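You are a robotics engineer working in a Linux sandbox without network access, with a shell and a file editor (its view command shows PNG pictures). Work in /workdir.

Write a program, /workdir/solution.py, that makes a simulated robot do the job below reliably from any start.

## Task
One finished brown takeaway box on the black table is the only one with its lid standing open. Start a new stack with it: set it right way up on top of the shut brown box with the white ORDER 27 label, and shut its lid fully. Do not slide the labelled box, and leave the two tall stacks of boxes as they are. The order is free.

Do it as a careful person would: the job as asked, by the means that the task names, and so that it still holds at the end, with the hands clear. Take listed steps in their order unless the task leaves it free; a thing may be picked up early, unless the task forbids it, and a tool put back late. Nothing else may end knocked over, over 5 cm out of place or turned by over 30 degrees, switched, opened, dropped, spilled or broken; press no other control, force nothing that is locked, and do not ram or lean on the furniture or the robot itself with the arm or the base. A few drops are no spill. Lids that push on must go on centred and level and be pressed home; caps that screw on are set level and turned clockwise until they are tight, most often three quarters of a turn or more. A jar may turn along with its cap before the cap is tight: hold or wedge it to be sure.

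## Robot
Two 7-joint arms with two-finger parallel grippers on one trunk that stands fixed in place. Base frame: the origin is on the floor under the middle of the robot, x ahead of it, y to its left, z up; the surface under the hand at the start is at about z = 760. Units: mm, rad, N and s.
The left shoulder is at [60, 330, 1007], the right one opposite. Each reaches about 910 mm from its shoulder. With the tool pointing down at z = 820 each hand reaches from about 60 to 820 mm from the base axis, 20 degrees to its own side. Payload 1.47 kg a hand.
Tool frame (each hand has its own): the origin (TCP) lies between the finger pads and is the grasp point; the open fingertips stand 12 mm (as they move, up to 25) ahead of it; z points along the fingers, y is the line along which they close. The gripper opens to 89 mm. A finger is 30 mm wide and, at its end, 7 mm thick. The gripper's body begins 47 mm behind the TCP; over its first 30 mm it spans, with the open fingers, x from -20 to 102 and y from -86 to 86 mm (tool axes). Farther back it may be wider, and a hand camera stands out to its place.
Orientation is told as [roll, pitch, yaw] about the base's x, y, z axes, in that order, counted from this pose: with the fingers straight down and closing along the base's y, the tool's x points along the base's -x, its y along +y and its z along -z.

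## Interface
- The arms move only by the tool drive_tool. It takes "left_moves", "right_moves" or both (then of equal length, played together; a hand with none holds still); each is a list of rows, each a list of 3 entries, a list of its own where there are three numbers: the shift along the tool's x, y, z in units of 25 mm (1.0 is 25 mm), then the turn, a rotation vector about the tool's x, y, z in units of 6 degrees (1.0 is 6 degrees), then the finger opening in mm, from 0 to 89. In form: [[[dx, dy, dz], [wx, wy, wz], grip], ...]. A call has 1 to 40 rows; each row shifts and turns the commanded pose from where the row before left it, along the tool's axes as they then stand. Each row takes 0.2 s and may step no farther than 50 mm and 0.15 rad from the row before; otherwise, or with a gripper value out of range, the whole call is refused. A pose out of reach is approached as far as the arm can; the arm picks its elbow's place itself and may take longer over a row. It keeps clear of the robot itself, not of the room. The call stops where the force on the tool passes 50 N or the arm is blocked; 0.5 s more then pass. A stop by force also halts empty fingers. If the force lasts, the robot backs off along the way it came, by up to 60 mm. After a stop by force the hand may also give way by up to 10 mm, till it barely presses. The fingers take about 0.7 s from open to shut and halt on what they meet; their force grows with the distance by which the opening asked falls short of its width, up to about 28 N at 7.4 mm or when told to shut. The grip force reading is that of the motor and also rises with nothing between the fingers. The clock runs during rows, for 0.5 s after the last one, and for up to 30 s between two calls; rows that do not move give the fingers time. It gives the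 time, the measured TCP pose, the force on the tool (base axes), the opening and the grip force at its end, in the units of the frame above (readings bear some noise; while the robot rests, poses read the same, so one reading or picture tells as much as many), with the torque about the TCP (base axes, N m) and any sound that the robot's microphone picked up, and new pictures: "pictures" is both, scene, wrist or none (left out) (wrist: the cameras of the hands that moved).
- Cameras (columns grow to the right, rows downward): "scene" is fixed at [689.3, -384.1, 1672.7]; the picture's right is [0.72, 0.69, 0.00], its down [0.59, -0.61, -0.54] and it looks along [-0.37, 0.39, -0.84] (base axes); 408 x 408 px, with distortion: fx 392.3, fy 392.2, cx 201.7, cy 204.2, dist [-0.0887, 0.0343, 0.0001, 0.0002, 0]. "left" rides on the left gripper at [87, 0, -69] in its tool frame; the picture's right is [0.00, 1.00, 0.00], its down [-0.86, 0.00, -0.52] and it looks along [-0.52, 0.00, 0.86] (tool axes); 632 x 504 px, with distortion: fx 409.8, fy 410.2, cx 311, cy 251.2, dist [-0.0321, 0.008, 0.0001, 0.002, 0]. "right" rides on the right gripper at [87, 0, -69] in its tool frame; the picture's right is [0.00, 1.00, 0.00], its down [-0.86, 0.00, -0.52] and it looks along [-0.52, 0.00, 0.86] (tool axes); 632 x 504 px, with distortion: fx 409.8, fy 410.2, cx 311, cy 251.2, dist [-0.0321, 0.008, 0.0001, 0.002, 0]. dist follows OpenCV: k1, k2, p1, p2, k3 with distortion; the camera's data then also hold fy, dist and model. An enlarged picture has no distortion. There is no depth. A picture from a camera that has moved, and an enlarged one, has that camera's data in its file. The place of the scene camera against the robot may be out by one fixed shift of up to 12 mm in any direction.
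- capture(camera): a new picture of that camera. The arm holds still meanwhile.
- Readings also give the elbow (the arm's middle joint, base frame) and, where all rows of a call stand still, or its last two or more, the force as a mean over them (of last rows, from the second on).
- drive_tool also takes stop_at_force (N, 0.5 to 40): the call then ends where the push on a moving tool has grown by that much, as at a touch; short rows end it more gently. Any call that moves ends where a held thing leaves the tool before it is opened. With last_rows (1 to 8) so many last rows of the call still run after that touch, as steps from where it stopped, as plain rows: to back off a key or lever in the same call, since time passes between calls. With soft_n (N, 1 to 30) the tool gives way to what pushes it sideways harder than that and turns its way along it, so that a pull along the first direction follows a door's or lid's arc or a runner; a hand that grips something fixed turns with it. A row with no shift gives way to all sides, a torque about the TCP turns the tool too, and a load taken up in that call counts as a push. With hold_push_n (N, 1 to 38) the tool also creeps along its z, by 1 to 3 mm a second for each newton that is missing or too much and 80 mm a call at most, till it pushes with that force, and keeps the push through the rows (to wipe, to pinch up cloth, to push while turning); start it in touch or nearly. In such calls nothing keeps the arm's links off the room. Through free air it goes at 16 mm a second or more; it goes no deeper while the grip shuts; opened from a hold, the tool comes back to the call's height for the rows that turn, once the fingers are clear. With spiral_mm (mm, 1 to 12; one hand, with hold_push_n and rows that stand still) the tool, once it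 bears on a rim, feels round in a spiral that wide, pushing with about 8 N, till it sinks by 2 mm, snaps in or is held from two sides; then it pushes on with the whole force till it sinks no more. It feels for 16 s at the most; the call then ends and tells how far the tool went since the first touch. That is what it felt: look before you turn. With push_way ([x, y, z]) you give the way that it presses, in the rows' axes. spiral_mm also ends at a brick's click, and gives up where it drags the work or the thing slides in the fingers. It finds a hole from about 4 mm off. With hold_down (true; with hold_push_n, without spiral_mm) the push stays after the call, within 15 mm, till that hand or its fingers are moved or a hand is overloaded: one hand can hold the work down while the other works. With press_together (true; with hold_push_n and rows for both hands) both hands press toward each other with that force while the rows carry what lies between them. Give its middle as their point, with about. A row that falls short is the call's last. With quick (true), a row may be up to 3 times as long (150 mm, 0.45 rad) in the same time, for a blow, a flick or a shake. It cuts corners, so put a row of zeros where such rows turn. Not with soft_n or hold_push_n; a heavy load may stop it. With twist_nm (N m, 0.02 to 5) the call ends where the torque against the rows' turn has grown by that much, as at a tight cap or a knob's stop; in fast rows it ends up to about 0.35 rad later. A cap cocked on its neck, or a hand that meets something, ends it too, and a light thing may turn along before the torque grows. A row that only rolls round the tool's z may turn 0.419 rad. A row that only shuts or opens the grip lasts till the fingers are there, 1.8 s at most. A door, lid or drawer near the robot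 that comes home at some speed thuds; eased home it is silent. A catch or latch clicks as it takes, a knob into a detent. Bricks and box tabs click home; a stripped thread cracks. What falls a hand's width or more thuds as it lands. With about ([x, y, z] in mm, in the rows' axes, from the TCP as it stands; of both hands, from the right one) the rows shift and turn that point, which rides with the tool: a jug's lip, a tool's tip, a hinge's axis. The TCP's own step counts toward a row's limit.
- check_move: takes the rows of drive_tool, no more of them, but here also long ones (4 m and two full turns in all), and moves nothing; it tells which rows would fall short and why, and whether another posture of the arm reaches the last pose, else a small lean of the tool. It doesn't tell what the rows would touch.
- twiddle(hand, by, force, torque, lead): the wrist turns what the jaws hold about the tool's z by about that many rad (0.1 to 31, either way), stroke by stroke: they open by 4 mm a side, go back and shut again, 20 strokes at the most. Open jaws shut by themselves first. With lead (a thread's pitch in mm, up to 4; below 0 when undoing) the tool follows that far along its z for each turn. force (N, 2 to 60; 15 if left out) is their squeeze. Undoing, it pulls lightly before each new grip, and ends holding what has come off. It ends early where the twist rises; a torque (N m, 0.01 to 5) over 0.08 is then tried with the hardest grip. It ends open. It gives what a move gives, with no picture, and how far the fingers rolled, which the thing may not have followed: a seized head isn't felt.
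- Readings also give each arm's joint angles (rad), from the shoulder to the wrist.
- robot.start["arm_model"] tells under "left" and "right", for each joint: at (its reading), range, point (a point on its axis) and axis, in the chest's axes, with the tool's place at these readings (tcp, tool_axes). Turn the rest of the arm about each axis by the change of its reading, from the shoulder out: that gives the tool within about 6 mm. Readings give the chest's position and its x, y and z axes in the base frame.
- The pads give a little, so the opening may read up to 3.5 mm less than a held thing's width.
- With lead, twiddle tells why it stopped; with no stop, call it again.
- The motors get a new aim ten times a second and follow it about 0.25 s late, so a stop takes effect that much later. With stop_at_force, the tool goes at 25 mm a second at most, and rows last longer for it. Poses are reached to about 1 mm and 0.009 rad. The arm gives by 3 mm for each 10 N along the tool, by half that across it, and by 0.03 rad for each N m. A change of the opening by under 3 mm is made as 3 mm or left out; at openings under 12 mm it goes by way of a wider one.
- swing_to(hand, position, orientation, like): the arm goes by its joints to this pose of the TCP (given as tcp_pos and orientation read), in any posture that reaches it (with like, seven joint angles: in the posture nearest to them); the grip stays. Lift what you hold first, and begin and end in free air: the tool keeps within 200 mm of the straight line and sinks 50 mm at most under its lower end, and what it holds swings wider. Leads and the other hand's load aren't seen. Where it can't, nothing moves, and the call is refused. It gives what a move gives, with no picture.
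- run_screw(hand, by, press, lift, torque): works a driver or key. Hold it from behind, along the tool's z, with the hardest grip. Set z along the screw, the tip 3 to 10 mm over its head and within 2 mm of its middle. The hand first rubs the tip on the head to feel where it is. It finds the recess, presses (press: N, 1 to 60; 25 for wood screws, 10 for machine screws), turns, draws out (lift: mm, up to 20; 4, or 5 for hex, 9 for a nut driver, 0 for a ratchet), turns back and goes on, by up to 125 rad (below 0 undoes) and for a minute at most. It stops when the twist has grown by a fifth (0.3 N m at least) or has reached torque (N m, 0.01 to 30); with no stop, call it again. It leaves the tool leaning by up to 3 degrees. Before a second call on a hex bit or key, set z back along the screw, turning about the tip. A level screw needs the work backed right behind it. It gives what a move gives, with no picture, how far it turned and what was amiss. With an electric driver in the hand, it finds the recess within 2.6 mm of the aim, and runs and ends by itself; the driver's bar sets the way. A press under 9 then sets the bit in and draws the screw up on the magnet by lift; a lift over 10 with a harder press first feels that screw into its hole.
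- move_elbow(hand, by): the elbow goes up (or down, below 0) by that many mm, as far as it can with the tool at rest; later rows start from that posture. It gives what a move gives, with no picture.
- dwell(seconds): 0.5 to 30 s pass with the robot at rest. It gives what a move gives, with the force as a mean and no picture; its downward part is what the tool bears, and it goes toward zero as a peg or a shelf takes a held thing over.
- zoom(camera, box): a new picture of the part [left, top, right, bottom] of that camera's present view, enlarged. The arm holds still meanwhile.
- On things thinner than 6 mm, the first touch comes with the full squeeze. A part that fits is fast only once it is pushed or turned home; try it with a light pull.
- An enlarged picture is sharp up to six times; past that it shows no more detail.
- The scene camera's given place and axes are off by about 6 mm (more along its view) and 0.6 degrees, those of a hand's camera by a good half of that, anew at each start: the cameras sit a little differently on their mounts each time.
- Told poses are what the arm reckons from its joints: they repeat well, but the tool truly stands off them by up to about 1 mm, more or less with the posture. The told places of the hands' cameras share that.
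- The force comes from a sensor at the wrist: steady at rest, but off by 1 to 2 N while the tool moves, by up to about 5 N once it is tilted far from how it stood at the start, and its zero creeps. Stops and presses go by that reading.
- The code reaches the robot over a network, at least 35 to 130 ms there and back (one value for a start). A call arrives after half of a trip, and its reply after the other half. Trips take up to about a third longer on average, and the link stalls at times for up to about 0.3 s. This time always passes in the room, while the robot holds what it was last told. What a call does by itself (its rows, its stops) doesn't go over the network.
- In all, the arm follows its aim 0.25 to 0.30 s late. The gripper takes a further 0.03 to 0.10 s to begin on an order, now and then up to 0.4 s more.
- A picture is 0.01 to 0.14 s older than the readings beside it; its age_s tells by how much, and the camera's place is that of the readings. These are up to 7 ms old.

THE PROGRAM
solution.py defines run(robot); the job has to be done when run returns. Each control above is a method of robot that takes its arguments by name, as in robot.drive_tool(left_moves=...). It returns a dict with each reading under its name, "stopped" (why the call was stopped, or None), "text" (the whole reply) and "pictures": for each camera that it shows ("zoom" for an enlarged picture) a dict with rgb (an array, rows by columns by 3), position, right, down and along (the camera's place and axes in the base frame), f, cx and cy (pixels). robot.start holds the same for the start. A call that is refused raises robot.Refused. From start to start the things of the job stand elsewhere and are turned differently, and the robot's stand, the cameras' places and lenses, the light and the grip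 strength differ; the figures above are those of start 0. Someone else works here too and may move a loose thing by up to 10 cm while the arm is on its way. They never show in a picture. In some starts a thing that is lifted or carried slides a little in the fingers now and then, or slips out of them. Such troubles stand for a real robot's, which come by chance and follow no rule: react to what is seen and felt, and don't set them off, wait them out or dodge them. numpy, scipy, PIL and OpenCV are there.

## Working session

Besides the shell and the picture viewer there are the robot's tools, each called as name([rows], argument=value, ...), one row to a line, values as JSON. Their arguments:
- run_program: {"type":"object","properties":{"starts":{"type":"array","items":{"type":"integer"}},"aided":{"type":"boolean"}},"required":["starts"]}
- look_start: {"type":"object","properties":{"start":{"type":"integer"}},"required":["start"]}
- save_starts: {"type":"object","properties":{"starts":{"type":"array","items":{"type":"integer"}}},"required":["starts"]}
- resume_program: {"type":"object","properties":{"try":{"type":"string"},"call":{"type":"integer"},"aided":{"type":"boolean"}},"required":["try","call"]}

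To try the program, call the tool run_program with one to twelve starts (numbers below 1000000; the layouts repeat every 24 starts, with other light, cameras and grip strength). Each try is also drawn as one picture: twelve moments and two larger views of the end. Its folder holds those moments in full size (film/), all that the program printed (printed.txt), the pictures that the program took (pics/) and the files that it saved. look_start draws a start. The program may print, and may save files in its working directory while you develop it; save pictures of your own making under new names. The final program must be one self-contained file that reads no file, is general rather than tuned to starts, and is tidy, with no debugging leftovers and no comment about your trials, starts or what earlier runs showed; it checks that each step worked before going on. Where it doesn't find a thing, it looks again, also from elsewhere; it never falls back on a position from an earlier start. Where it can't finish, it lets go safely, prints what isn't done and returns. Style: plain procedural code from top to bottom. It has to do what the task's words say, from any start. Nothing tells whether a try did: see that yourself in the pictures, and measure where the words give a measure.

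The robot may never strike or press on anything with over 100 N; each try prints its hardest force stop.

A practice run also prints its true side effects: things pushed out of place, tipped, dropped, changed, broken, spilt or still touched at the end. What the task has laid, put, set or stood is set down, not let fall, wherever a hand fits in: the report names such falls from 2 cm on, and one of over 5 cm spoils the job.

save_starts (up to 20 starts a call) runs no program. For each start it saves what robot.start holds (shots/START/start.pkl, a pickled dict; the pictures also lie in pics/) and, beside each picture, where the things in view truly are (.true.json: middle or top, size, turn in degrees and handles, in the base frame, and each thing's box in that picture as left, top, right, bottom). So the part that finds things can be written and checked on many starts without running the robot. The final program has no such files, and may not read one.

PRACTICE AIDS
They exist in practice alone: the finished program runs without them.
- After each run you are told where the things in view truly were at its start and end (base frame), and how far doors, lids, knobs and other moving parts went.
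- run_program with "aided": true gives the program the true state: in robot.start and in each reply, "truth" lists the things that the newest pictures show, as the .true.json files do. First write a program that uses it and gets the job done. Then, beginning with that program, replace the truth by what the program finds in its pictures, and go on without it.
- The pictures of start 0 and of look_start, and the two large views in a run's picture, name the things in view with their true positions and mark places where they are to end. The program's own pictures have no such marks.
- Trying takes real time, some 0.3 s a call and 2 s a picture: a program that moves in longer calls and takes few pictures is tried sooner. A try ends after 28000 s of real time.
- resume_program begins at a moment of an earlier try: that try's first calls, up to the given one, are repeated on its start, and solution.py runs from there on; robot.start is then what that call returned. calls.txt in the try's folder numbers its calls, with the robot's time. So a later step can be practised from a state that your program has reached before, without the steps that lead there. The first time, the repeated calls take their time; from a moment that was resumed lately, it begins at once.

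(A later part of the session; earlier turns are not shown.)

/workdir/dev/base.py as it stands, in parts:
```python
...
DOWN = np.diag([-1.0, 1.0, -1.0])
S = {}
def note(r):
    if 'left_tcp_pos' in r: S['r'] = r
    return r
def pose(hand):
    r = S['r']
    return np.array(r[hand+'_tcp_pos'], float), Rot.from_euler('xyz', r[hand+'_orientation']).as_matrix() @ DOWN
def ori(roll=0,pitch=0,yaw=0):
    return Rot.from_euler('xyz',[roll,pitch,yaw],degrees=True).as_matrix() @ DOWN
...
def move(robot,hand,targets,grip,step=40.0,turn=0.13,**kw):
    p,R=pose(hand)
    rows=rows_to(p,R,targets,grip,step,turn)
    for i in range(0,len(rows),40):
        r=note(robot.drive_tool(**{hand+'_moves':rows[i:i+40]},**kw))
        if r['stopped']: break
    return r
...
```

```bash
cd /workdir/runs/006_start0; grep -v "takeaway" printed.txt | cut -c1-175 | head -40; ls pics | grep png | tr '\n' ' '; cat > /workdir/dev/mont.py <<'E'
import sys,cv2,numpy as np
n=int(sys.argv[1]); w=int(sys.argv[2]); fs=sys.argv[3:]
h=int(w*0.8)
ims=[]
for f in fs:
    im=cv2.imread(f); s=min(w/im.shape[1],h/im.shape[0]); im=cv2.resize(im,None,fx=s,fy=s,interpolation=cv2.INTER_AREA)
    c=np.zeros((h,w,3),np.uint8); c[:im.shape[0],:im.shape[1]]=im[:h,:w]
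    cv2.putText(c,f.split('/')[-1][:-4] if not f.startswith('runs') else f.split('/')[1][4:]+' '+f.split('/')[-1][:-4],(4,16),0,0.5,(0,255,255),1); ims.append(c)
while len(ims)%n: ims.append(ims[0]*0)
cv2.imwrite('/workdir/dev/v.png',np.vstack([np.hstack(ims[i:i+n]) for i in range(0,len(ims),n)]))
E

```

```text
over t 24.6 [344.6, 285.9, 890.0] [0.004, -0.002, 1.571] F [-0.3, -0.2, -0.8] M [-0.01, 0.04, 0.01] w 2.1 24.4 stop None
    {'name': 'box lid', 'centre': [451.0, 409.0, 967.0], 'handles': [[452.0, 392.0, 1095.0]], 'pivot': [450.0, 346.0, 854.0], 'now': 98.0}
set t 27.1 [344.4, 286.6, 860.4] [0.0, 0.002, 1.571] F [-0.7, -0.1, 0.2] M [0.04, -0.01, 0.02] w 2.1 24.6 stop stopped in row 7 (left hand): the force on the tool changed by a
    {'name': 'box lid', 'centre': [450.0, 410.0, 938.0], 'handles': [[450.0, 393.0, 1066.0]], 'pivot': [450.0, 347.0, 825.0], 'now': 98.0}
open t 28.7 [344.5, 286.6, 860.4] [0.0, 0.002, 1.571] F [0.0, 0.0, 0.0] M [0.01, -0.01, 0.01] w 40.0 0.1 stop None
    {'name': 'box lid', 'centre': [450.0, 410.0, 939.0], 'handles': [[450.0, 393.0, 1066.0]], 'pivot': [450.0, 347.0, 825.0], 'now': 98.0}
clear t 32.4 [299.7, 249.9, 1150.1] [-0.002, 0.002, 1.571] F [-0.1, -0.2, 0.0] M [0.04, -0.01, 0.0] w 40.0 0.0 stop None
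    {'name': 'box lid', 'centre': [450.0, 410.0, 939.0], 'handles': [[450.0, 393.0, 1066.0]], 'pivot': [450.0, 347.0, 825.0], 'now': 98.0}
behind t 36.3 [450.9, 475.0, 1046.1] [0.0, 0.005, -0.007] F [-0.2, -0.1, 0.2] M [0.0, -0.03, 0.01] w 0.0 22.4 stop None
    {'name': 'box lid', 'centre': [450.0, 410.0, 939.0], 'handles': [[450.0, 393.0, 1066.0]], 'pivot': [450.0, 347.0, 825.0], 'now': 98.0}
    {'name': 'box lid', 'centre': [421.0, 797.0, 1001.0], 'handles': [[545.0, 788.0, 966.0]], 'pivot': [300.0, 805.0, 954.0], 'now': -0.0}
    {'name': 'box lid', 'centre': [405.0, 800.0, 1065.0], 'handles': [[528.0, 800.0, 1030.0]], 'pivot': [284.0, 800.0, 1018.0], 'now': -0.0}
    {'name': 'box lid', 'centre': [420.0, 806.0, 936.0], 'handles': [[543.0, 799.0, 902.0]], 'pivot': [299.0, 812.0, 890.0], 'now': -0.0}
    {'name': 'box lid', 'centre': [411.0, 815.0, 1130.0], 'handles': [[536.0, 815.0, 1095.0]], 'pivot': [290.0, 815.0, 1083.0], 'now': -0.0}
    {'name': 'box lid', 'centre': [420.0, 797.0, 872.0], 'handles': [[543.0, 792.0, 837.0]], 'pivot': [300.0, 801.0, 825.0], 'now': -0.0}
    {'name': 'box lid', 'centre': [674.0, 777.0, 1001.0], 'handles': [[797.0, 764.0, 966.0]], 'pivot': [554.0, 790.0, 954.0], 'now': -0.0}
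    {'name': 'box lid', 'centre': [672.0, 781.0, 936.0], 'handles': [[796.0, 772.0, 901.0]], 'pivot': [552.0, 789.0, 890.0], 'now': -0.0}
    | left_joint angles: [1.25, -0.857, -1.105, 1.972, -0.74, 1.634, -2.866]
    | left_elbow: [39.9, 539.9, 1217.2]
th98 t 38.1 [450.0, 449.1, 1047.3] [0.007, -0.002, 0.003] F [-0.1, 0.2, -0.1] M [-0.01, -0.01, 0.0] w 0.0 22.6 stop None
    {'name': 'box lid', 'centre': [450.0, 407.0, 940.0], 'handles': [[450.0, 386.0, 1068.0]], 'pivot': [450.0, 347.0, 825.0], 'now': 96.3}
    {'name': 'box lid', 'centre': [421.0, 797.0, 1001.0], 'handles': [[545.0, 788.0, 966.0]], 'pivot': [300.0, 805.0, 954.0], 'now': -0.0}
    {'name': 'box lid', 'centre': [405.0, 800.0, 1065.0], 'handles': [[528.0, 800.0, 1030.0]], 'pivot': [284.0, 800.0, 1018.0], 'now': -0.0}
    {'name': 'box lid', 'centre': [420.0, 806.0, 936.0], 'handles': [[543.0, 799.0, 902.0]], 'pivot': [299.0, 812.0, 890.0], 'now': -0.0}
    {'name': 'box lid', 'centre': [420.0, 797.0, 872.0], 'handles': [[543.0, 792.0, 837.0]], 'pivot': [300.0, 801.0, 825.0], 'now': -0.0}
    {'name': 'box lid', 'centre': [674.0, 777.0, 1001.0], 'handles': [[797.0, 764.0, 966.0]], 'pivot': [554.0, 790.0, 954.0], 'now': -0.0}
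    {'name': 'box lid', 'centre': [672.0, 781.0, 936.0], 'handles': [[796.0, 772.0, 901.0]], 'pivot': [552.0, 789.0, 890.0], 'now': -0.0}
th90 t 40.0 [449.7, 421.1, 1057.8] [-0.005, -0.002, 0.003] F [-0.1, 0.3, -0.2] M [-0.01, 0.0, 0.01] w 0.0 22.6 stop None
    {'name': 'box lid', 'centre': [450.0, 392.0, 947.0], 'handles': [[450.0, 356.0, 1071.0]], 'pivot': [450.0, 347.0, 825.0], 'now': 89.4}
    {'name': 'box lid', 'centre': [421.0, 797.0, 1001.0], 'handles': [[545.0, 788.0, 966.0]], 'pivot': [300.0, 805.0, 954.0], 'now': -0.0}
    {'name': 'box lid', 'centre': [405.0, 800.0, 1065.0], 'handles': [[528.0, 800.0, 1030.0]], 'pivot': [284.0, 800.0, 1018.0], 'now': -0.0}
    {'name': 'box lid', 'centre': [420.0, 806.0, 936.0], 'handles': [[543.0, 799.0, 902.0]], 'pivot': [299.0, 812.0, 890.0], 'now': -0.0}
    {'name': 'box lid', 'centre': [420.0, 797.0, 872.0], 'handles': [[543.0, 792.0, 837.0]], 'pivot': [300.0, 801.0, 825.0], 'now': -0.0}
    {'name': 'box lid', 'centre': [674.0, 777.0, 1001.0], 'handles': [[797.0, 764.0, 966.0]], 'pivot': [554.0, 790.0, 954.0], 'now': -0.0}
th80 t 42.2 [450.8, 384.3, 1066.2] [-0.005, -0.002, 0.003] F [0.0, 0.2, 0.0] M [0.01, 0.0, 0.0] w 0.0 22.7 stop None
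    {'name': 'box lid', 'centre': [450.0, 372.0, 953.0], 'handles': [[450.0, 316.0, 1069.0]], 'pivot': [450.0, 347.0, 825.0], 'now': 79.9}
    {'name': 'box lid', 'centre': [405.0, 800.0, 1065.0], 'handles': [[528.0, 800.0, 1030.0]], 'pivot': [284.0, 800.0, 1018.0], 'now': -0.0}
    {'name': 'box lid', 'centre': [421.0, 797.0, 1001.0], 'handles': [[545.0, 788.0, 966.0]], 'pivot': [300.0, 805.0, 954.0], 'now': -0.0}
    {'name': 'box lid', 'centre': [411.0, 815.0, 1130.0], 'handles': [[536.0, 815.0, 1095.0]], 'pivot': [290.0, 815.0, 1083.0], 'now': -0.0}
th70 t 44.5 [449.5, 346.8, 1068.6] [0.002, 0.003, -0.007] F [0.0, 0.1, -0.1] M [0.02, 0.0, 0.01] w 0.0 22.6 stop None
014_left.png 014_scene.png 015_left.png 015_scene.png 016_left.png 016_scene.png 017_left.png 017_scene.png 018_left.png 018_scene.png 019_scene.png 020_scene.png 021_scene.png 022_scene.png 023_scene.png 024_scene.png 025_scene.png 026_scene.png 027_scene.png 028_scene.png 029_scene.png 030_scene.png 031_scene.png 032_left.png 032_scene.png 
```

```bash
cd /workdir; grep -E "^th|'now': [0-9]" runs/006_start0/printed.txt | grep -v "'now': -0" | sed -E "s/.*'now': ([0-9.]+).*/   now \1/" | cut -c1-110 | tail -22; python3 dev/mont.py 3 560 runs/005_start0/pics/00{2,4}_left.png runs/005_start0/pics/*_right.png runs/006_start0/pics/{014_left,016_left,018_left,032_left}.png;  ls runs/005_start0/pics
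```

```text
   now 98.0
th98 t 38.1 [450.0, 449.1, 1047.3] [0.007, -0.002, 0.003] F [-0.1, 0.2, -0.1] M [-0.01, -0.01, 0.0] w 0.0 22.6
   now 96.3
th90 t 40.0 [449.7, 421.1, 1057.8] [-0.005, -0.002, 0.003] F [-0.1, 0.3, -0.2] M [-0.01, 0.0, 0.01] w 0.0 22.6
   now 89.4
th80 t 42.2 [450.8, 384.3, 1066.2] [-0.005, -0.002, 0.003] F [0.0, 0.2, 0.0] M [0.01, 0.0, 0.0] w 0.0 22.7 sto
   now 79.9
th70 t 44.5 [449.5, 346.8, 1068.6] [0.002, 0.003, -0.007] F [0.0, 0.1, -0.1] M [0.02, 0.0, 0.01] w 0.0 22.6 st
   now 70.5
th60 t 46.7 [450.5, 307.7, 1062.7] [0.002, 0.005, 0.003] F [0.0, 0.2, -0.1] M [-0.02, -0.01, 0.01] w 0.0 22.7 
   now 60.6
th50 t 49.0 [450.0, 272.3, 1052.5] [0.002, -0.007, 0.002] F [0.0, 0.0, 0.1] M [0.01, -0.01, 0.0] w 0.0 23.2 st
   now 51.3
th40 t 51.3 [449.7, 237.7, 1035.7] [-0.004, -0.002, 0.002] F [-0.1, 0.0, 0.0] M [0.0, -0.01, 0.01] w 0.0 22.6 
   now 41.7
th30 t 53.6 [450.1, 206.6, 1012.5] [0.002, 0.003, -0.007] F [0.2, -0.1, 0.2] M [0.01, 0.02, 0.01] w 0.0 22.7 s
   now 31.3
th20 t 55.8 [450.1, 179.5, 985.5] [0.002, 0.005, 0.002] F [0.2, 0.0, 0.0] M [-0.01, 0.02, 0.0] w 0.0 23.1 stop
th10 t 58.0 [450.3, 158.0, 953.1] [-0.003, 0.0, 0.002] F [0.0, 0.1, -0.2] M [-0.02, 0.0, 0.0] w 0.0 22.9 stop 
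th5 t 59.5 [449.6, 149.7, 937.2] [0.004, -0.005, 0.002] F [0.0, 0.1, -0.1] M [-0.01, 0.0, 0.0] w 0.0 22.7 stop
th2 t 60.8 [450.4, 144.5, 926.2] [-0.003, 0.0, -0.007] F [0.4, 0.0, 0.2] M [0.01, 0.05, 0.0] w 0.0 22.5 stop N
th0 t 61.8 [449.6, 141.7, 919.0] [-0.004, 0.0, 0.004] F [0.2, 0.0, 0.1] M [0.0, 0.03, 0.0] w 0.0 23.1 stop Non
000_left.json
000_left.png
000_right.json
000_right.png
000_scene.json
000_scene.png
002_left.json
002_left.png
002_scene.json
002_scene.png
003_left.json
003_left.png
003_scene.json
003_scene.png
005_left.json
005_left.png
005_scene.json
005_scene.png
008_left.json
008_left.png
008_scene.json
008_scene.png
010_right.json
010_right.png[ WARN:0@0.030] global loadsave.cpp:275 findDecoder imread_('runs/005_start0/pics/004_left.png'): can't open/read file: check file path/integrity
Traceback (most recent call last):
  File "/workdir/dev/mont.py", line 6, in <module>
    im=cv2.imread(f); s=min(w/im.shape[1],h/im.shape[0]); im=cv2.resize(im,None,fx=s,fy=s,interpolation=cv2.INTER_AREA)
                              ^^^^^^^^
AttributeError: 'NoneType' object has no attribute 'shape'
```

View /workdir/runs/006_start0/film.png

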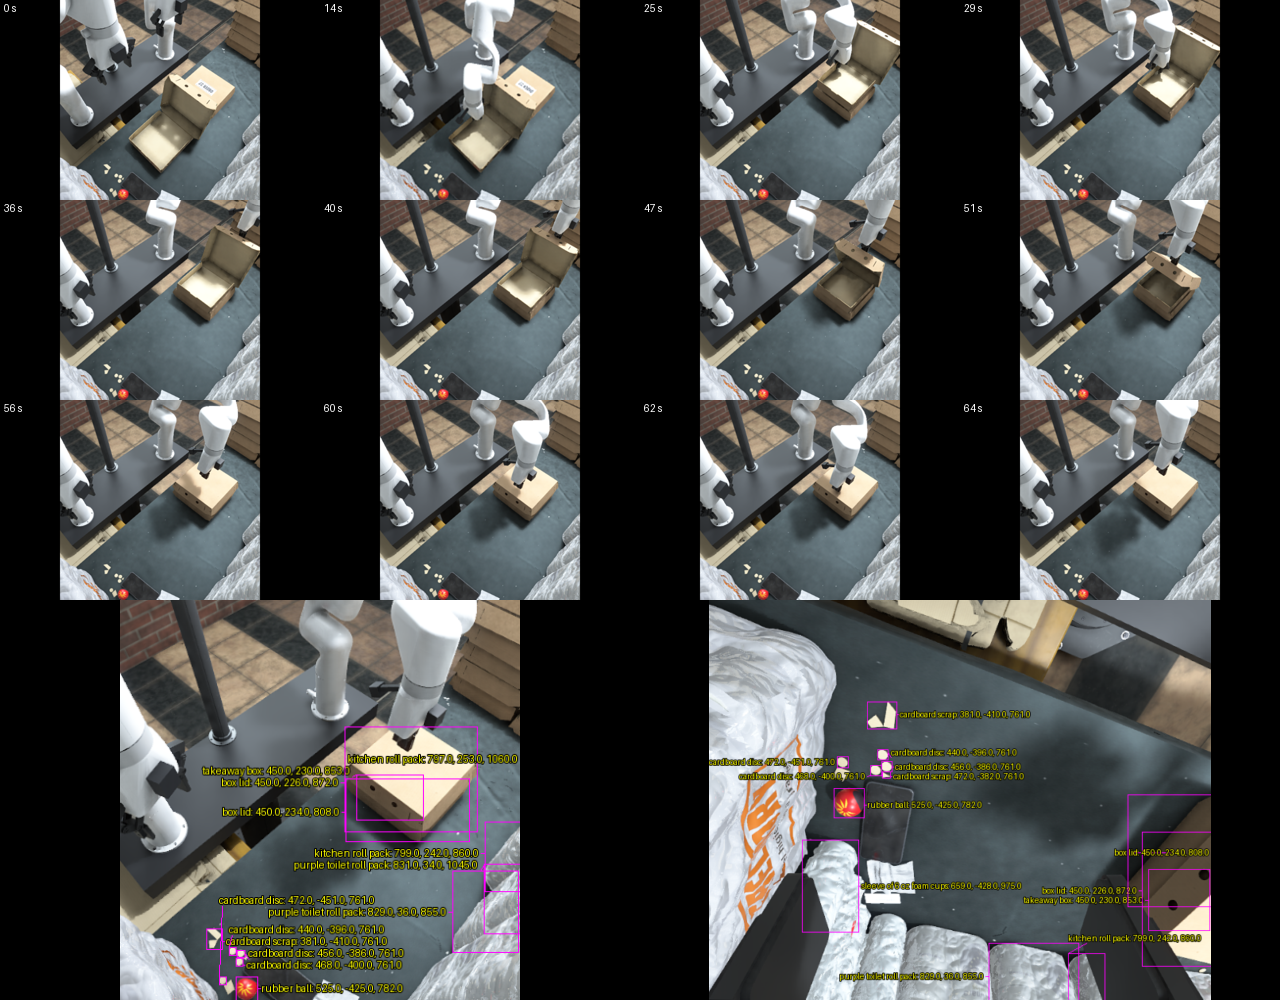

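```bash
cd /workdir; cat > dev/e4.py <<'E'
import json
CAM_AT=np.array([87,0,-69.]); CAM_LOOK=np.array([-0.518,0,0.855])
def aim(eye,target,yaw):
    R=ori(0,0,yaw); d=np.array(target,float)-eye; d/=np.linalg.norm(d); a=R@CAM_LOOK
    w=np.cross(a,d); s=np.linalg.norm(w)
    R=Rot.from_rotvec(w/max(s,1e-9)*np.arctan2(s,a@d)).as_matrix()@R
    return np.array(eye)-R@CAM_AT,R
def Rz(d): return Rot.from_euler('z',d,degrees=True).as_matrix()
T={}
LOG=[]
def upd(r):
    for t in r.get('truth') or []:
        if t['name']=='takeaway box': T['box']=t
        if t['name']=='order box': T['order']=(np.array(t['centre'][:2]),t['yaw'])
        if t['name']=='box lid':
            if t['now']==0 and t['pivot'][2]<763 and t['centre'][1]<560 and t['centre'][0]>300:
                p=np.array(t['pivot'][:2]);u=p-t['handles'][0][:2];u/=np.linalg.norm(u)
                T['order']=(p-117*u,np.degrees(np.arctan2(u[1],u[0])))
            elif t['centre'][1]<600 and t['centre'][0]>300 and t['centre'][2]>760: T['lid']=t
def run(robot):
    r=note(robot.start); upd(r)
    def st(tag,h='left'):
        r=S['r']; upd(r); b=T['box']
        ex=[l[:160] for l in r['text'].split('\n') if l.split(':')[0] not in r and 'joints allow' not in l and 'stops so far' not in l and 'changed by' not in l]
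        print(tag,r['t'],np.round(r[h+'_tcp_pos']),'Fz',r[h+'_ft_force'][2],'w',r[h+'_width'],'el',np.round(r[h+'_elbow']),'| box',b['centre'],b['yaw'],b['tilt'],'lid',T['lid']['now'],'ord',np.round(T['order'][0]) if 'order' in T else None,ex or '')
        if r.get('pictures'): LOG.append((tag,dict(r),dict(T)))
        pickle.dump(LOG,open('log.pkl','wb'))
    def box(): b=T['box']; return np.array(b['centre'][:2]+[760.]),b['yaw']
    h='left'
    c,psi=box()
    move(robot,'right',[aim(np.array([200,-330,1280.]),c+[0,60,60],0)],89,pictures='wrist'); st('R1','right')
    move(robot,h,[aim(np.array([300,250,1280.]),(c[0]-20,c[1]+330,800),20)],89,pictures='wrist'); st('L1')
    c,psi=box(); G=Rz(psi)@DOWN
    g=c+Rz(psi)@[56,106,40]
    move(robot,h,[(g+Rz(psi)@[-90,0,330],G)],70,pictures='wrist'); st('above')
    for k in range(3):
        c,psi=box(); G=Rz(psi)@DOWN; g=c+Rz(psi)@[56,106,40]
        move(robot,h,[(g+Rz(psi)@[-20,0,110],G)],60,pictures='wrist'); st('pre')
        if np.linalg.norm(box()[0]-c)<5: break
    move(robot,h,[(g+[0,0,50],G),(g,G)],60,step=15,pictures='wrist'); st('down')
    note(robot.drive_tool(left_moves=[[[0,0,0],[0,0,0],0]]*2,pictures='wrist')); st('grip')
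    move(robot,h,[(g+[0,0,80],G)],0,step=12,pictures='wrist'); st('lift')
    if 'order' not in T: return
    o,oy=T['order']; ps=90+(oy-90+45)%90-45; G=Rz(ps)@DOWN
    o=np.r_[o,824.]; g=o+Rz(ps)@[56,106,40]
    move(robot,h,[(g+[0,0,16],G)],0,step=20,pictures='wrist'); st('over')
    move(robot,'right',[aim(np.array([o[0]-230,o[1]-400,1130.]),o,20)],89,pictures='wrist'); st('R2','right')
    if S['r']['left_width']<1 or T['box']['centre'][2]<850:
        move(robot,h,[(pose(h)[0]+[0,0,250],pose(h)[1])],40,pictures='both'); st('lost'); return
    move(robot,h,[(g-[0,0,6],G)],0,step=3,stop_at_force=2); st('set')
    note(robot.drive_tool(left_moves=[[[0,0,0],[0,0,0],40]]*2)); st('open')
    move(robot,h,[(g+[0,0,70],G),(g+Rz(ps)@[-60,0,290],G)],40,step=25,pictures='wrist'); st('clear')
    r=robot.capture(camera='right'); LOG.append(('R3',dict(S['r'],pictures=r['pictures']),dict(T)))
    b=T['box']; ps=b['yaw']; o=np.array(b['centre'])-[0,0,29]; G=Rz(ps)@DOWN
    def tip(th,a=205,b=64):
        t=np.radians(th); return o+Rz(ps)@[117-a*np.cos(t)+b*np.sin(t)+12,0,1+a*np.sin(t)+b*np.cos(t)+25]
    p=tip(98)+Rz(ps)@[30,0,0]
    move(robot,h,[(p+[0,0,105],G),(p,G)],0); st('behind')
    move(robot,h,[(tip(t),G) for t in range(98,19,-6)],0,step=12); st('push')
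    move(robot,h,[(tip(0)+[0,0,20],G)],0,step=20); st('near')
    move(robot,h,[(tip(0)-[0,0,10],G)],0,step=3,stop_at_force=2); st('press')
    move(robot,h,[(tip(0)+[0,0,100],G),aim(np.array([o[0]-200,o[1],1250.]),o,20)],89,pictures='wrist'); st('end')
    r=robot.capture(camera='right'); LOG.append(('R4',dict(S['r'],pictures=r['pictures']),dict(T))); pickle.dump(LOG,open('log.pkl','wb'))
E
cat dev/base.py dev/e4.py > solution.py
```

```text
(no output)
```

run_program(starts=[12,17,2,15,10,20], aided=true)

```text
start 12: the program ran to its end; ended at 51 s after 19 calls; force stops 0; side effects: near box tipped; order box was pushed out of place; near box was dropped, not set down; takeaway box was let fall 61 cm into its place; picture: runs/007_start12/film.png
truly, at the start (base frame, mm): takeaway box middle [620.0, -230.0, 789.0], turned 90.0 degrees; order box middle [610.0, 209.0, 789.0], turned -75.0 degrees; box lid middle [620.0, -50.0, 874.0], turned to 98.0 degrees (shut 0.0, open 98.0)
truly, at the end (base frame, mm): takeaway box middle [241.0, 332.0, 150.0], turned -120.0 degrees; order box middle [707.0, 342.0, 789.0], turned -89.0 degrees; box lid middle [260.0, 364.0, 17.0], turned to 59.5 degrees (shut 0.0, open 98.0)
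truly, parts that move: box lid turns from 0 (shut) to 98 (open) degrees: 98 at the start, 59.5 to 98 on the way, 59.5 at the end; tray right corner tab turns from 90 (shut) to 0 (open) degrees: -0.1 at the start, -0.1 to -0.1 on the way, -0.1 at the end; tray right corner tab turns from 90 (shut) to 0 (open) degrees: -0 at the start, -0 to -0 on the way, -0 at the end; tray right corner tab turns from 90 (shut) to 0 (open) degrees: -0 at the start, -0 to -0 on the way, -0 at the end; tray right corner tab turns from 90 (shut) to 0 (open) degrees: 0.3 at the start, 0.3 to 0.3 on the way, 0.3 at the end; tray right corner tab turns from 90 (shut) to 0 (open) degrees: 0.3 at the start, 0.3 to 0.3 on the way, 0.3 at the end; tray right corner tab turns from 90 (shut) to 0 (open) degrees: 0.3 at the start, 0.3 to 0.3 on the way, 0.3 at the end; tray right corner tab turns from 90 (shut) to 0 (open) degrees: -0 at the start, -0 to -0 on the way, -0 at the end
R1 1.2 [ 296. -305. 1231.] Fz 0.0 w 88.8 el [ -11. -545. 1200.] | box [620.0, -230.0, 789.0] 90.0 0 lid 98.0 ord [610. 209.] 
L1 3.5 [ 386.  233. 1211.] Fz 0.4 w 88.8 el [  -8.  368. 1294.] | box [620.0, -230.0, 789.0] 90.0 0 lid 98.0 ord [610. 209.] 
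above 6.4 [ 480. -135. 1150.] Fz -0.2 w 70.0 el [ 226.  152. 1178.] | box [620.0, -230.0, 789.0] 90.0 0 lid 98.0 ord [610. 209.] 
pre 9.3 [ 515. -193.  912.] Fz 0.0 w 60.0 el [ 240.  135. 1142.] | box [620.0, -230.0, 789.0] 90.0 0 lid 98.0 ord [610. 209.] 
down 11.7 [ 518. -183.  822.] Fz 3.0 w 62.5 el [ 244.  143. 1148.] | box [641.0, -173.0, 813.0] 99.0 13 lid 74.3 ord [610. 209.] 
grip 17.4 [ 518. -179.  817.] Fz 16.7 w 28.8 el [ 245.  143. 1147.] | box [627.0, -183.0, 808.0] 92.0 11 lid 74.4 ord [610. 209.] 
lift 19.2 [ 511. -170.  863.] Fz -0.4 w 28.8 el [ 240.  148. 1159.] | box [618.0, -177.0, 789.0] 92.0 0 lid 98.0 ord [610. 209.] 
over 24.8 [495. 235. 881.] Fz -0.1 w 28.8 el [ 120.  316. 1298.] | box [448.0, 32.0, 869.0] 53.0 28 lid 98.0 ord [648. 313.] 
R2 27.0 [ 450. -109. 1100.] Fz -0.3 w 88.8 el [ 168. -538. 1191.] | box [449.0, 32.0, 869.0] 53.0 28 lid 98.0 ord [648. 313.] 
set 29.2 [493. 235. 858.] Fz 0.6 w 28.8 el [ 130.  314. 1296.] | box [453.0, 34.0, 888.0] 55.0 35 lid 98.0 ord [648. 313.] 
open 30.4 [492. 235. 858.] Fz 1.7 w 40.0 el [ 129.  314. 1296.] | box [417.0, 51.0, 890.0] 43.0 36 lid 98.0 ord [649. 314.] 
clear 33.9 [ 509.  177. 1153.] Fz 0.0 w 39.5 el [ 119.  310. 1298.] | box [397.0, 227.0, 789.0] 1.0 0 lid 98.0 ord [707. 342.] 
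behind 38.1 [648. 232. 979.] Fz -0.4 w 0.0 el [ 229.  306. 1251.] | box [397.0, 227.0, 789.0] 1.0 0 lid 98.0 ord [707. 342.] 
push 44.5 [355. 226. 916.] Fz 0.2 w 0.0 el [ -31.  344. 1290.] | box [241.0, 332.0, 150.0] -120.0 120 lid 98.0 ord [707. 342.] 
near 45.7 [320. 226. 870.] Fz 0.1 w 0.0 el [ -42.  349. 1286.] | box [241.0, 332.0, 150.0] -120.0 120 lid 98.0 ord [707. 342.] 
press 48.3 [322. 225. 840.] Fz 0.1 w 0.0 el [ -18.  343. 1294.] | box [241.0, 332.0, 150.0] -120.0 120 lid 98.0 ord [707. 342.] 
end 50.6 [ 269.  240. 1167.] Fz -0.1 w 88.8 el [ -85.  359. 1265.] | box [241.0, 332.0, 150.0] -120.0 120 lid 98.0 ord [707. 342.]

start 17: the program ran to its end; ended at 42 s after 19 calls; force stops 0; side effects: none; picture: runs/007_start17/film.png
truly, at the start (base frame, mm): takeaway box middle [570.0, -81.0, 789.0], turned 90.0 degrees; order box middle [505.0, 286.0, 789.0], turned 164.0 degrees; box lid middle [570.0, 100.0, 874.0], turned to 98.0 degrees (shut 0.0, open 98.0); box lid middle [508.0, 285.0, 808.0], turned to -0.0 degrees (shut 0.0, open 98.0)
truly, at the end (base frame, mm): takeaway box middle [504.0, 284.0, 853.0], turned 74.0 degrees; order box middle [505.0, 286.0, 789.0], turned 164.0 degrees; box lid middle [503.0, 280.0, 872.0], turned to -0.0 degrees (shut 0.0, open 98.0); box lid middle [508.0, 285.0, 808.0], turned to -0.0 degrees (shut 0.0, open 98.0)
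truly, parts that move: box lid turns from 0 (shut) to 98 (open) degrees: 98 at the start, 98 to 98 on the way, 98 at the end; box lid turns from 0 (shut) to 98 (open) degrees: -0 at the start, -0 to -0 on the way, -0 at the end; box lid turns from 0 (shut) to 98 (open) degrees: 98 at the start, 98 to 98 on the way, 98 at the end; tray right corner tab turns from 90 (shut) to 0 (open) degrees: -0.1 at the start, -0.1 to -0.1 on the way, -0.1 at the end; tray right corner tab turns from 90 (shut) to 0 (open) degrees: -0 at the start, -0 to -0 on the way, -0 at the end; tray right corner tab turns from 90 (shut) to 0 (open) degrees: 0.3 at the start, 0.3 to 0.3 on the way, 0.3 at the end; tray right corner tab turns from 90 (shut) to 0 (open) degrees: 0.3 at the start, 0.3 to 0.3 on the way, 0.3 at the end; tray right corner tab turns from 90 (shut) to 0 (open) degrees: 0.3 at the start, 0.3 to 0.3 on the way, 0.3 at the end
R1 1.4 [ 288. -282. 1232.] Fz -0.4 w 88.7 el [ -24. -541. 1199.] | box [570.0, -81.0, 789.0] 90.0 0 lid 98.0 ord [504. 285.] 
L1 2.6 [ 380.  261. 1205.] Fz 0.2 w 88.7 el [  18.  414. 1289.] | box [570.0, -81.0, 789.0] 90.0 0 lid 98.0 ord [504. 285.] 
above 5.5 [ 465. -115. 1129.] Fz -0.7 w 70.0 el [ 199.  168. 1214.] | box [570.0, -81.0, 789.0] 90.0 0 lid 98.0 ord [505. 286.] 
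pre 7.3 [463. -45. 911.] Fz 0.1 w 59.9 el [ 154.  222. 1268.] | box [570.0, -81.0, 789.0] 90.0 0 lid 98.0 ord [504. 285.] 
down 9.8 [464. -24. 799.] Fz 0.3 w 59.9 el [ 176.  197. 1247.] | box [570.0, -81.0, 789.0] 90.0 0 lid 98.0 ord [504. 285.] 
grip 11.3 [465. -24. 800.] Fz 0.3 w 2.0 el [ 176.  197. 1247.] | box [570.0, -81.0, 789.0] 90.0 0 lid 98.0 ord [504. 285.] 
lift 13.3 [464. -26. 880.] Fz -0.5 w 2.0 el [ 154.  224. 1269.] | box [570.0, -82.0, 868.0] 90.0 3 lid 98.0 ord [504. 285.] 
over 18.1 [418. 369. 880.] Fz -0.9 w 2.0 el [  36.  381. 1299.] | box [505.0, 286.0, 868.0] 74.0 3 lid 98.0 ord [504. 285.] 
R2 20.3 [ 343.  -34. 1100.] Fz 0.5 w 88.7 el [ 102. -505. 1244.] | box [504.0, 286.0, 868.0] 74.0 3 lid 98.0 ord [504. 285.] 
set 21.9 [418. 368. 871.] Fz 0.5 w 2.0 el [  43.  378. 1300.] | box [504.0, 285.0, 859.0] 74.0 3 lid 98.0 ord [504. 285.] 
open 23.3 [418. 368. 870.] Fz -0.1 w 40.0 el [  43.  378. 1300.] | box [504.0, 284.0, 853.0] 74.0 0 lid 98.0 ord [504. 285.] 
clear 26.5 [ 401.  312. 1154.] Fz -0.2 w 40.0 el [  -2.  392. 1291.] | box [504.0, 284.0, 853.0] 74.0 0 lid 98.0 ord [504. 285.] 
behind 29.4 [ 573.  526. 1045.] Fz 0.2 w 0.0 el [ 195.  328. 1272.] | box [516.0, 856.0, 918.0] 177.0 0 lid 98.0 ord [504. 285.] 
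push 35.8 [493. 244. 980.] Fz 0.1 w 0.0 el [  86.  340. 1303.] | box [504.0, 284.0, 853.0] 74.0 0 lid -0.0 ord [504. 285.] 
near 37.0 [484. 212. 934.] Fz -0.4 w 0.0 el [  96.  328. 1302.] | box [504.0, 284.0, 853.0] 74.0 0 lid -0.0 ord [504. 285.] 
press 39.4 [484. 211. 913.] Fz 1.0 w 0.0 el [ 103.  322. 1302.] | box [504.0, 284.0, 853.0] 74.0 0 lid -0.0 ord [504. 285.] 
end 42.3 [ 380.  296. 1172.] Fz -0.2 w 88.7 el [  10.  426. 1284.] | box [504.0, 284.0, 853.0] 74.0 0 lid -0.0 ord [504. 285.]

start 2: the program ran to its end; ended at 22 s after 10 calls; force stops 0; side effects: order box was pushed out of place; picture: runs/007_start2/film.png
truly, at the start (base frame, mm): takeaway box middle [520.0, -81.0, 789.0], turned 90.0 degrees; box lid middle [520.0, 100.0, 874.0], turned to 98.0 degrees (shut 0.0, open 98.0); box lid middle [523.0, 253.0, 808.0], turned to -0.0 degrees (shut 0.0, open 98.0); cardboard scrap middle [431.0, -360.0, 761.0], turned -90.0 degrees; cardboard disc middle [490.0, -346.0, 761.0], turned -90.0 degrees; cardboard disc middle [506.0, -336.0, 761.0], turned -90.0 degrees; sleeve of 6 oz foam cups middle [709.0, -378.0, 975.0], turned -90.0 degrees; cardboard scrap middle [522.0, -332.0, 761.0], turned -90.0 degrees; cardboard disc middle [518.0, -350.0, 761.0], turned -90.0 degrees
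truly, at the end (base frame, mm): takeaway box middle [312.0, 282.0, 825.0], turned 33.0 degrees; order box middle [598.0, 415.0, 789.0], turned 38.0 degrees; box lid middle [474.0, 355.0, 914.0], turned to 97.7 degrees (shut 0.0, open 98.0); box lid middle [595.0, 413.0, 808.0], turned to -0.0 degrees (shut 0.0, open 98.0); kitchen roll pack middle [847.0, 303.0, 1060.0], turned -91.0 degrees
truly, parts that move: box lid turns from 0 (shut) to 98 (open) degrees: 98 at the start, 98 to 98 on the way, 98 at the end; box lid turns from 0 (shut) to 98 (open) degrees: -0 at the start, -0 to -0 on the way, -0 at the end; box lid turns from 0 (shut) to 98 (open) degrees: 98 at the start, 98 to 98 on the way, 98 at the end; tray right corner tab turns from 90 (shut) to 0 (open) degrees: -0.1 at the start, -0.1 to -0.1 on the way, -0.1 at the end; tray right corner tab turns from 90 (shut) to 0 (open) degrees: -0 at the start, -0 to -0 on the way, -0 at the end; tray right corner tab turns from 90 (shut) to 0 (open) degrees: 0.3 at the start, 0.3 to 0.3 on the way, 0.3 at the end; tray right corner tab turns from 90 (shut) to 0 (open) degrees: 0.3 at the start, 0.3 to 0.3 on the way, 0.3 at the end; tray right corner tab turns from 90 (shut) to 0 (open) degrees: 0.3 at the start, 0.3 to 0.3 on the way, 0.3 at the end
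R1 1.4 [ 284. -281. 1227.] Fz -0.7 w 88.8 el [ -12. -547. 1198.] | box [520.0, -81.0, 789.0] 90.0 0 lid 98.0 ord [523. 256.] 
L1 2.9 [ 373.  262. 1198.] Fz -0.5 w 88.8 el [  23.  394. 1295.] | box [520.0, -81.0, 789.0] 90.0 0 lid 98.0 ord [523. 256.] 
above 5.7 [ 415. -115. 1131.] Fz 0.1 w 69.9 el [ 164.  202. 1255.] | box [520.0, -81.0, 789.0] 90.0 0 lid 98.0 ord [523. 256.] 
pre 7.6 [415. -44. 910.] Fz 0.5 w 60.1 el [ 135.  247. 1283.] | box [520.0, -81.0, 789.0] 90.0 0 lid 98.0 ord [523. 256.] 
down 10.1 [413. -25. 799.] Fz 0.2 w 60.1 el [ 163.  221. 1264.] | box [520.0, -81.0, 789.0] 90.0 0 lid 98.0 ord [523. 256.] 
grip 11.7 [413. -25. 799.] Fz -0.3 w 2.1 el [ 163.  221. 1264.] | box [519.0, -81.0, 789.0] 90.0 0 lid 98.0 ord [523. 256.] 
lift 13.9 [414. -25. 881.] Fz -0.1 w 0.0 el [ 137.  250. 1283.] | box [511.0, -75.0, 789.0] 90.0 0 lid 98.0 ord [523. 256.] 
over 18.2 [420. 319. 881.] Fz 0.2 w 0.0 el [  43.  360. 1303.] | box [361.0, 170.0, 821.0] 46.0 11 lid 98.0 ord [588. 391.] 
R2 20.3 [ 362.  -62. 1101.] Fz -1.0 w 88.8 el [ 115. -527. 1224.] | box [361.0, 170.0, 821.0] 46.0 10 lid 98.0 ord [588. 391.] 
lost 22.3 [ 419.  317. 1130.] Fz -0.3 w 39.9 el [   6.  375. 1296.] | box [312.0, 282.0, 825.0] 33.0 20 lid 97.7 ord [598. 415.]

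start 15: the program ran to its end; ended at 24 s after 10 calls; force stops 0; side effects: order box was pushed out of place; picture: runs/007_start15/film.png
truly, at the start (base frame, mm): takeaway box middle [470.0, -181.0, 789.0], turned 90.0 degrees; box lid middle [470.0, 0.0, 874.0], turned to 98.0 degrees (shut 0.0, open 98.0); box lid middle [450.0, 184.0, 808.0], turned to -0.0 degrees (shut 0.0, open 98.0); sleeve of 6 oz foam cups middle [659.0, -478.0, 975.0], turned -90.0 degrees; cardboard scrap middle [381.0, -460.0, 761.0], turned -90.0 degrees; cardboard disc middle [440.0, -446.0, 761.0], turned -90.0 degrees; cardboard disc middle [456.0, -436.0, 761.0], turned -90.0 degrees; cardboard scrap middle [472.0, -432.0, 761.0], turned -90.0 degrees; cardboard disc middle [468.0, -450.0, 761.0], turned -90.0 degrees; rubber ball middle [525.0, -475.0, 782.0], turned -138.0 degrees; phone middle [562.0, -412.0, 765.0], turned -83.0 degrees; cardboard disc middle [472.0, -501.0, 761.0], turned -90.0 degrees; kitchen roll pack middle [797.0, 203.0, 1060.0], turned -91.0 degrees; cardboard scrap middle [494.0, -499.0, 761.0], turned -90.0 degrees; sleeve of 6 oz foam cups middle [727.0, -449.0, 945.0], turned -90.0 degrees; kitchen roll pack middle [800.0, 200.0, 1260.0], turned -90.0 degrees
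truly, at the end (base frame, mm): takeaway box middle [316.0, 33.0, 789.0], turned 56.0 degrees; box lid middle [417.0, 182.0, 874.0], turned to 98.0 degrees (shut 0.0, open 98.0); box lid middle [471.0, 323.0, 808.0], turned to -0.0 degrees (shut 0.0, open 98.0)
truly, parts that move: box lid turns from 0 (shut) to 98 (open) degrees: 98 at the start, 98 to 98 on the way, 98 at the end; box lid turns from 0 (shut) to 98 (open) degrees: -0 at the start, -0 to -0 on the way, -0 at the end; box lid turns from 0 (shut) to 98 (open) degrees: 98 at the start, 98 to 98 on the way, 98 at the end; tray right corner tab turns from 90 (shut) to 0 (open) degrees: -0.1 at the start, -0.1 to -0.1 on the way, -0.1 at the end; tray right corner tab turns from 90 (shut) to 0 (open) degrees: -0 at the start, -0 to -0 on the way, -0 at the end; tray right corner tab turns from 90 (shut) to 0 (open) degrees: -0 at the start, -0 to -0 on the way, -0 at the end; tray right corner tab turns from 90 (shut) to 0 (open) degrees: 0.3 at the start, 0.3 to 0.3 on the way, 0.3 at the end; tray right corner tab turns from 90 (shut) to 0 (open) degrees: 0.3 at the start, 0.3 to 0.3 on the way, 0.3 at the end
R1 1.2 [ 282. -292. 1216.] Fz 0.5 w 88.8 el [  25. -559. 1194.] | box [470.0, -181.0, 789.0] 90.0 0 lid 98.0 ord [450. 180.] 
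L1 3.2 [ 366.  241. 1192.] Fz -0.2 w 88.8 el [  27.  372. 1300.] | box [470.0, -181.0, 789.0] 90.0 0 lid 98.0 ord [450. 180.] 
above 7.1 [ 363. -202. 1129.] Fz -0.2 w 70.0 el [ 182.  124. 1184.] | box [470.0, -181.0, 789.0] 90.0 0 lid 98.0 ord [450. 180.] 
pre 9.9 [ 363. -145.  910.] Fz -0.3 w 60.0 el [ 162.  213. 1261.] | box [470.0, -181.0, 789.0] 90.0 0 lid 98.0 ord [450. 180.] 
down 12.4 [ 364. -125.  801.] Fz -0.2 w 60.0 el [ 185.  196. 1242.] | box [528.0, -145.0, 789.0] 105.0 0 lid 98.0 ord [450. 180.] 
grip 13.8 [ 364. -125.  801.] Fz -0.3 w 0.0 el [ 185.  196. 1242.] | box [528.0, -145.0, 789.0] 105.0 0 lid 98.0 ord [450. 180.] 
lift 15.9 [ 364. -125.  880.] Fz -0.6 w 0.0 el [ 162.  220. 1264.] | box [528.0, -145.0, 789.0] 105.0 0 lid 98.0 ord [450. 180.] 
over 20.3 [344. 236. 879.] Fz 0.1 w 0.0 el [ -20.  363. 1292.] | box [347.0, 30.0, 876.0] 60.0 30 lid 98.0 ord [467. 315.] 
R2 21.9 [ 289. -138. 1100.] Fz 0.6 w 88.8 el [  73. -596. 1140.] | box [347.0, 29.0, 875.0] 60.0 30 lid 98.0 ord [467. 315.] 
lost 24.0 [ 342.  237. 1129.] Fz -0.2 w 40.0 el [ -50.  375. 1280.] | box [316.0, 33.0, 789.0] 56.0 0 lid 98.0 ord [469. 320.]

start 10: the program ran to its end; ended at 45 s after 19 calls; force stops 0; side effects: none; picture: runs/007_start10/film.png
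truly, at the start (base frame, mm): takeaway box middle [570.0, -81.0, 789.0], turned 90.0 degrees; box lid middle [570.0, 100.0, 874.0], turned to 98.0 degrees (shut 0.0, open 98.0)
truly, at the end (base frame, mm): takeaway box middle [549.0, 280.0, 853.0], turned 90.0 degrees; box lid middle [549.0, 276.0, 872.0], turned to -0.0 degrees (shut 0.0, open 98.0); box lid middle [550.0, 284.0, 808.0], turned to -0.0 degrees (shut 0.0, open 98.0)
truly, parts that move: box lid turns from 0 (shut) to 98 (open) degrees: 98 at the start, 98 to 98 on the way, 98 at the end; box lid turns from 0 (shut) to 98 (open) degrees: 98 at the start, 98 to 98 on the way, 98 at the end; box lid turns from 0 (shut) to 98 (open) degrees: -0 at the start, -0 to -0 on the way, -0 at the end; tray right corner tab turns from 90 (shut) to 0 (open) degrees: -0.1 at the start, -0.1 to -0.1 on the way, -0.1 at the end; tray right corner tab turns from 90 (shut) to 0 (open) degrees: -0 at the start, -0 to -0 on the way, -0 at the end; tray right corner tab turns from 90 (shut) to 0 (open) degrees: 0.3 at the start, 0.3 to 0.3 on the way, 0.3 at the end; tray right corner tab turns from 90 (shut) to 0 (open) degrees: 0.3 at the start, 0.3 to 0.3 on the way, 0.3 at the end; tray right corner tab turns from 90 (shut) to 0 (open) degrees: 0.3 at the start, 0.3 to 0.3 on the way, 0.3 at the end
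R1 1.7 [ 288. -282. 1232.] Fz -0.1 w 88.7 el [ -37. -528. 1207.] | box [570.0, -81.0, 789.0] 90.0 0 lid 98.0 ord None 
L1 3.0 [ 380.  261. 1204.] Fz 0.4 w 88.7 el [  23.  427. 1286.] | box [570.0, -81.0, 789.0] 90.0 0 lid 98.0 ord [550. 280.] 
above 6.0 [ 464. -115. 1129.] Fz -0.7 w 69.9 el [ 197.  165. 1214.] | box [570.0, -81.0, 789.0] 90.0 0 lid 98.0 ord [550. 280.] 
pre 8.1 [463. -45. 912.] Fz 0.0 w 60.0 el [ 148.  217. 1268.] | box [570.0, -81.0, 789.0] 90.0 0 lid 98.0 ord [550. 280.] 
down 10.6 [464. -25. 799.] Fz 0.2 w 60.0 el [ 171.  190. 1245.] | box [570.0, -81.0, 789.0] 90.0 0 lid 98.0 ord [550. 280.] 
grip 12.1 [464. -25. 799.] Fz 0.1 w 2.0 el [ 170.  191. 1246.] | box [570.0, -81.0, 789.0] 90.0 0 lid 98.0 ord [550. 280.] 
lift 14.2 [464. -24. 880.] Fz -0.7 w 2.0 el [ 151.  219. 1268.] | box [570.0, -80.0, 869.0] 90.0 0 lid 98.0 ord [550. 280.] 
over 18.7 [444. 336. 879.] Fz -0.7 w 2.0 el [  65.  369. 1302.] | box [549.0, 280.0, 869.0] 90.0 0 lid 98.0 ord [550. 280.] 
R2 21.0 [ 389.  -39. 1100.] Fz -0.2 w 88.7 el [ 139. -504. 1235.] | box [549.0, 280.0, 868.0] 90.0 0 lid 98.0 ord [550. 280.] 
set 23.3 [443. 336. 864.] Fz 0.6 w 2.0 el [  74.  363. 1303.] | box [549.0, 280.0, 853.0] 90.0 0 lid 98.0 ord [550. 280.] 
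open 24.8 [443. 336. 864.] Fz 0.2 w 40.0 el [  75.  362. 1303.] | box [549.0, 280.0, 853.0] 90.0 0 lid 98.0 ord [550. 280.] 
clear 28.1 [ 444.  275. 1154.] Fz 0.0 w 40.0 el [  43.  373. 1301.] | box [549.0, 280.0, 853.0] 90.0 0 lid 98.0 ord [550. 280.] 
behind 31.2 [ 549.  531. 1044.] Fz 0.1 w 0.0 el [ 173.  329. 1283.] | box [517.0, 847.0, 853.0] 178.0 0 lid 98.0 ord [550. 280.] 
push 37.7 [550. 239. 980.] Fz 0.4 w 0.0 el [ 134.  302. 1294.] | box [549.0, 280.0, 853.0] 90.0 0 lid -0.0 ord [550. 280.] 
near 39.0 [549. 204. 935.] Fz 0.3 w 0.0 el [ 145.  280. 1288.] | box [549.0, 280.0, 853.0] 90.0 0 lid -0.0 ord [550. 280.] 
press 41.6 [549. 203. 914.] Fz 0.5 w 0.0 el [ 151.  275. 1285.] | box [549.0, 280.0, 853.0] 90.0 0 lid -0.0 ord [550. 280.] 
end 45.1 [ 426.  291. 1172.] Fz 0.1 w 88.4 el [  48.  399. 1296.] | box [549.0, 280.0, 853.0] 90.0 0 lid -0.0 ord [550. 280.]

start 20: the program ran to its end; ended at 24 s after 10 calls; force stops 0; side effects: order box was pushed out of place; near box is still touched; near box was dropped, not set down; takeaway box was let fall 4 cm into its place; picture: runs/007_start20/film.png
truly, at the start (base frame, mm): takeaway box middle [470.0, -81.0, 789.0], turned 90.0 degrees; box lid middle [470.0, 100.0, 874.0], turned to 98.0 degrees (shut 0.0, open 98.0); box lid middle [450.0, 284.0, 808.0], turned to -0.0 degrees (shut 0.0, open 98.0); sleeve of 6 oz foam cups middle [659.0, -378.0, 975.0], turned -90.0 degrees
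truly, at the end (base frame, mm): takeaway box middle [243.0, 395.0, 827.0], turned 35.0 degrees; box lid middle [357.0, 507.0, 946.0], turned to 98.0 degrees (shut 0.0, open 98.0); box lid middle [501.0, 452.0, 808.0], turned to -0.0 degrees (shut 0.0, open 98.0)
truly, parts that move: box lid turns from 0 (shut) to 98 (open) degrees: 98 at the start, 98 to 98 on the way, 98 at the end; box lid turns from 0 (shut) to 98 (open) degrees: -0 at the start, -0 to -0 on the way, -0 at the end; box lid turns from 0 (shut) to 98 (open) degrees: 98 at the start, 98 to 98 on the way, 98 at the end; tray right corner tab turns from 90 (shut) to 0 (open) degrees: -0.1 at the start, -0.1 to -0.1 on the way, -0.1 at the end; tray right corner tab turns from 90 (shut) to 0 (open) degrees: -0 at the start, -0 to -0 on the way, -0 at the end; tray right corner tab turns from 90 (shut) to 0 (open) degrees: -0 at the start, -0 to -0 on the way, -0 at the end; tray right corner tab turns from 90 (shut) to 0 (open) degrees: 0.3 at the start, 0.3 to 0.3 on the way, 0.3 at the end; tray right corner tab turns from 90 (shut) to 0 (open) degrees: 0.3 at the start, 0.3 to 0.3 on the way, 0.3 at the end
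R1 1.8 [ 279. -277. 1221.] Fz 0.4 w 88.9 el [ -12. -539. 1206.] | box [470.0, -81.0, 789.0] 90.0 0 lid 98.0 ord [450. 280.] 
L1 3.2 [ 366.  262. 1192.] Fz 0.0 w 88.9 el [  40.  411. 1293.] | box [470.0, -81.0, 789.0] 90.0 0 lid 98.0 ord [450. 280.] 
above 6.9 [ 364. -114. 1131.] Fz 0.0 w 70.0 el [ 129.  224. 1276.] | box [470.0, -81.0, 789.0] 90.0 0 lid 98.0 ord [450. 280.] 
pre 9.5 [364. -47. 909.] Fz -0.2 w 59.8 el [ 111.  264. 1293.] | box [470.0, -81.0, 789.0] 90.0 0 lid 98.0 ord [450. 280.] 
down 12.0 [364. -26. 800.] Fz -0.6 w 59.8 el [ 134.  227. 1276.] | box [399.0, -61.0, 789.0] 74.0 0 lid 98.0 ord [450. 280.] 
grip 13.6 [364. -26. 800.] Fz -0.7 w 0.0 el [ 134.  227. 1276.] | box [399.0, -61.0, 789.0] 74.0 0 lid 98.0 ord [450. 280.] 
lift 15.7 [364. -25. 880.] Fz -0.8 w 0.0 el [ 110.  265. 1293.] | box [399.0, -61.0, 789.0] 74.0 0 lid 98.0 ord [450. 280.] 
over 20.2 [342. 336. 881.] Fz -1.1 w 0.0 el [ -44.  424. 1270.] | box [301.0, 177.0, 823.0] 52.0 11 lid 98.0 ord [487. 416.] 
R2 22.2 [ 288.  -38. 1102.] Fz 0.7 w 88.9 el [  56. -516. 1239.] | box [300.0, 178.0, 821.0] 51.0 10 lid 98.0 ord [488. 417.] 
lost 24.4 [ 341.  336. 1131.] Fz -0.8 w 39.9 el [ -55.  429. 1263.] | box [243.0, 395.0, 827.0] 35.0 23 lid 98.0 ord [498. 450.]
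```

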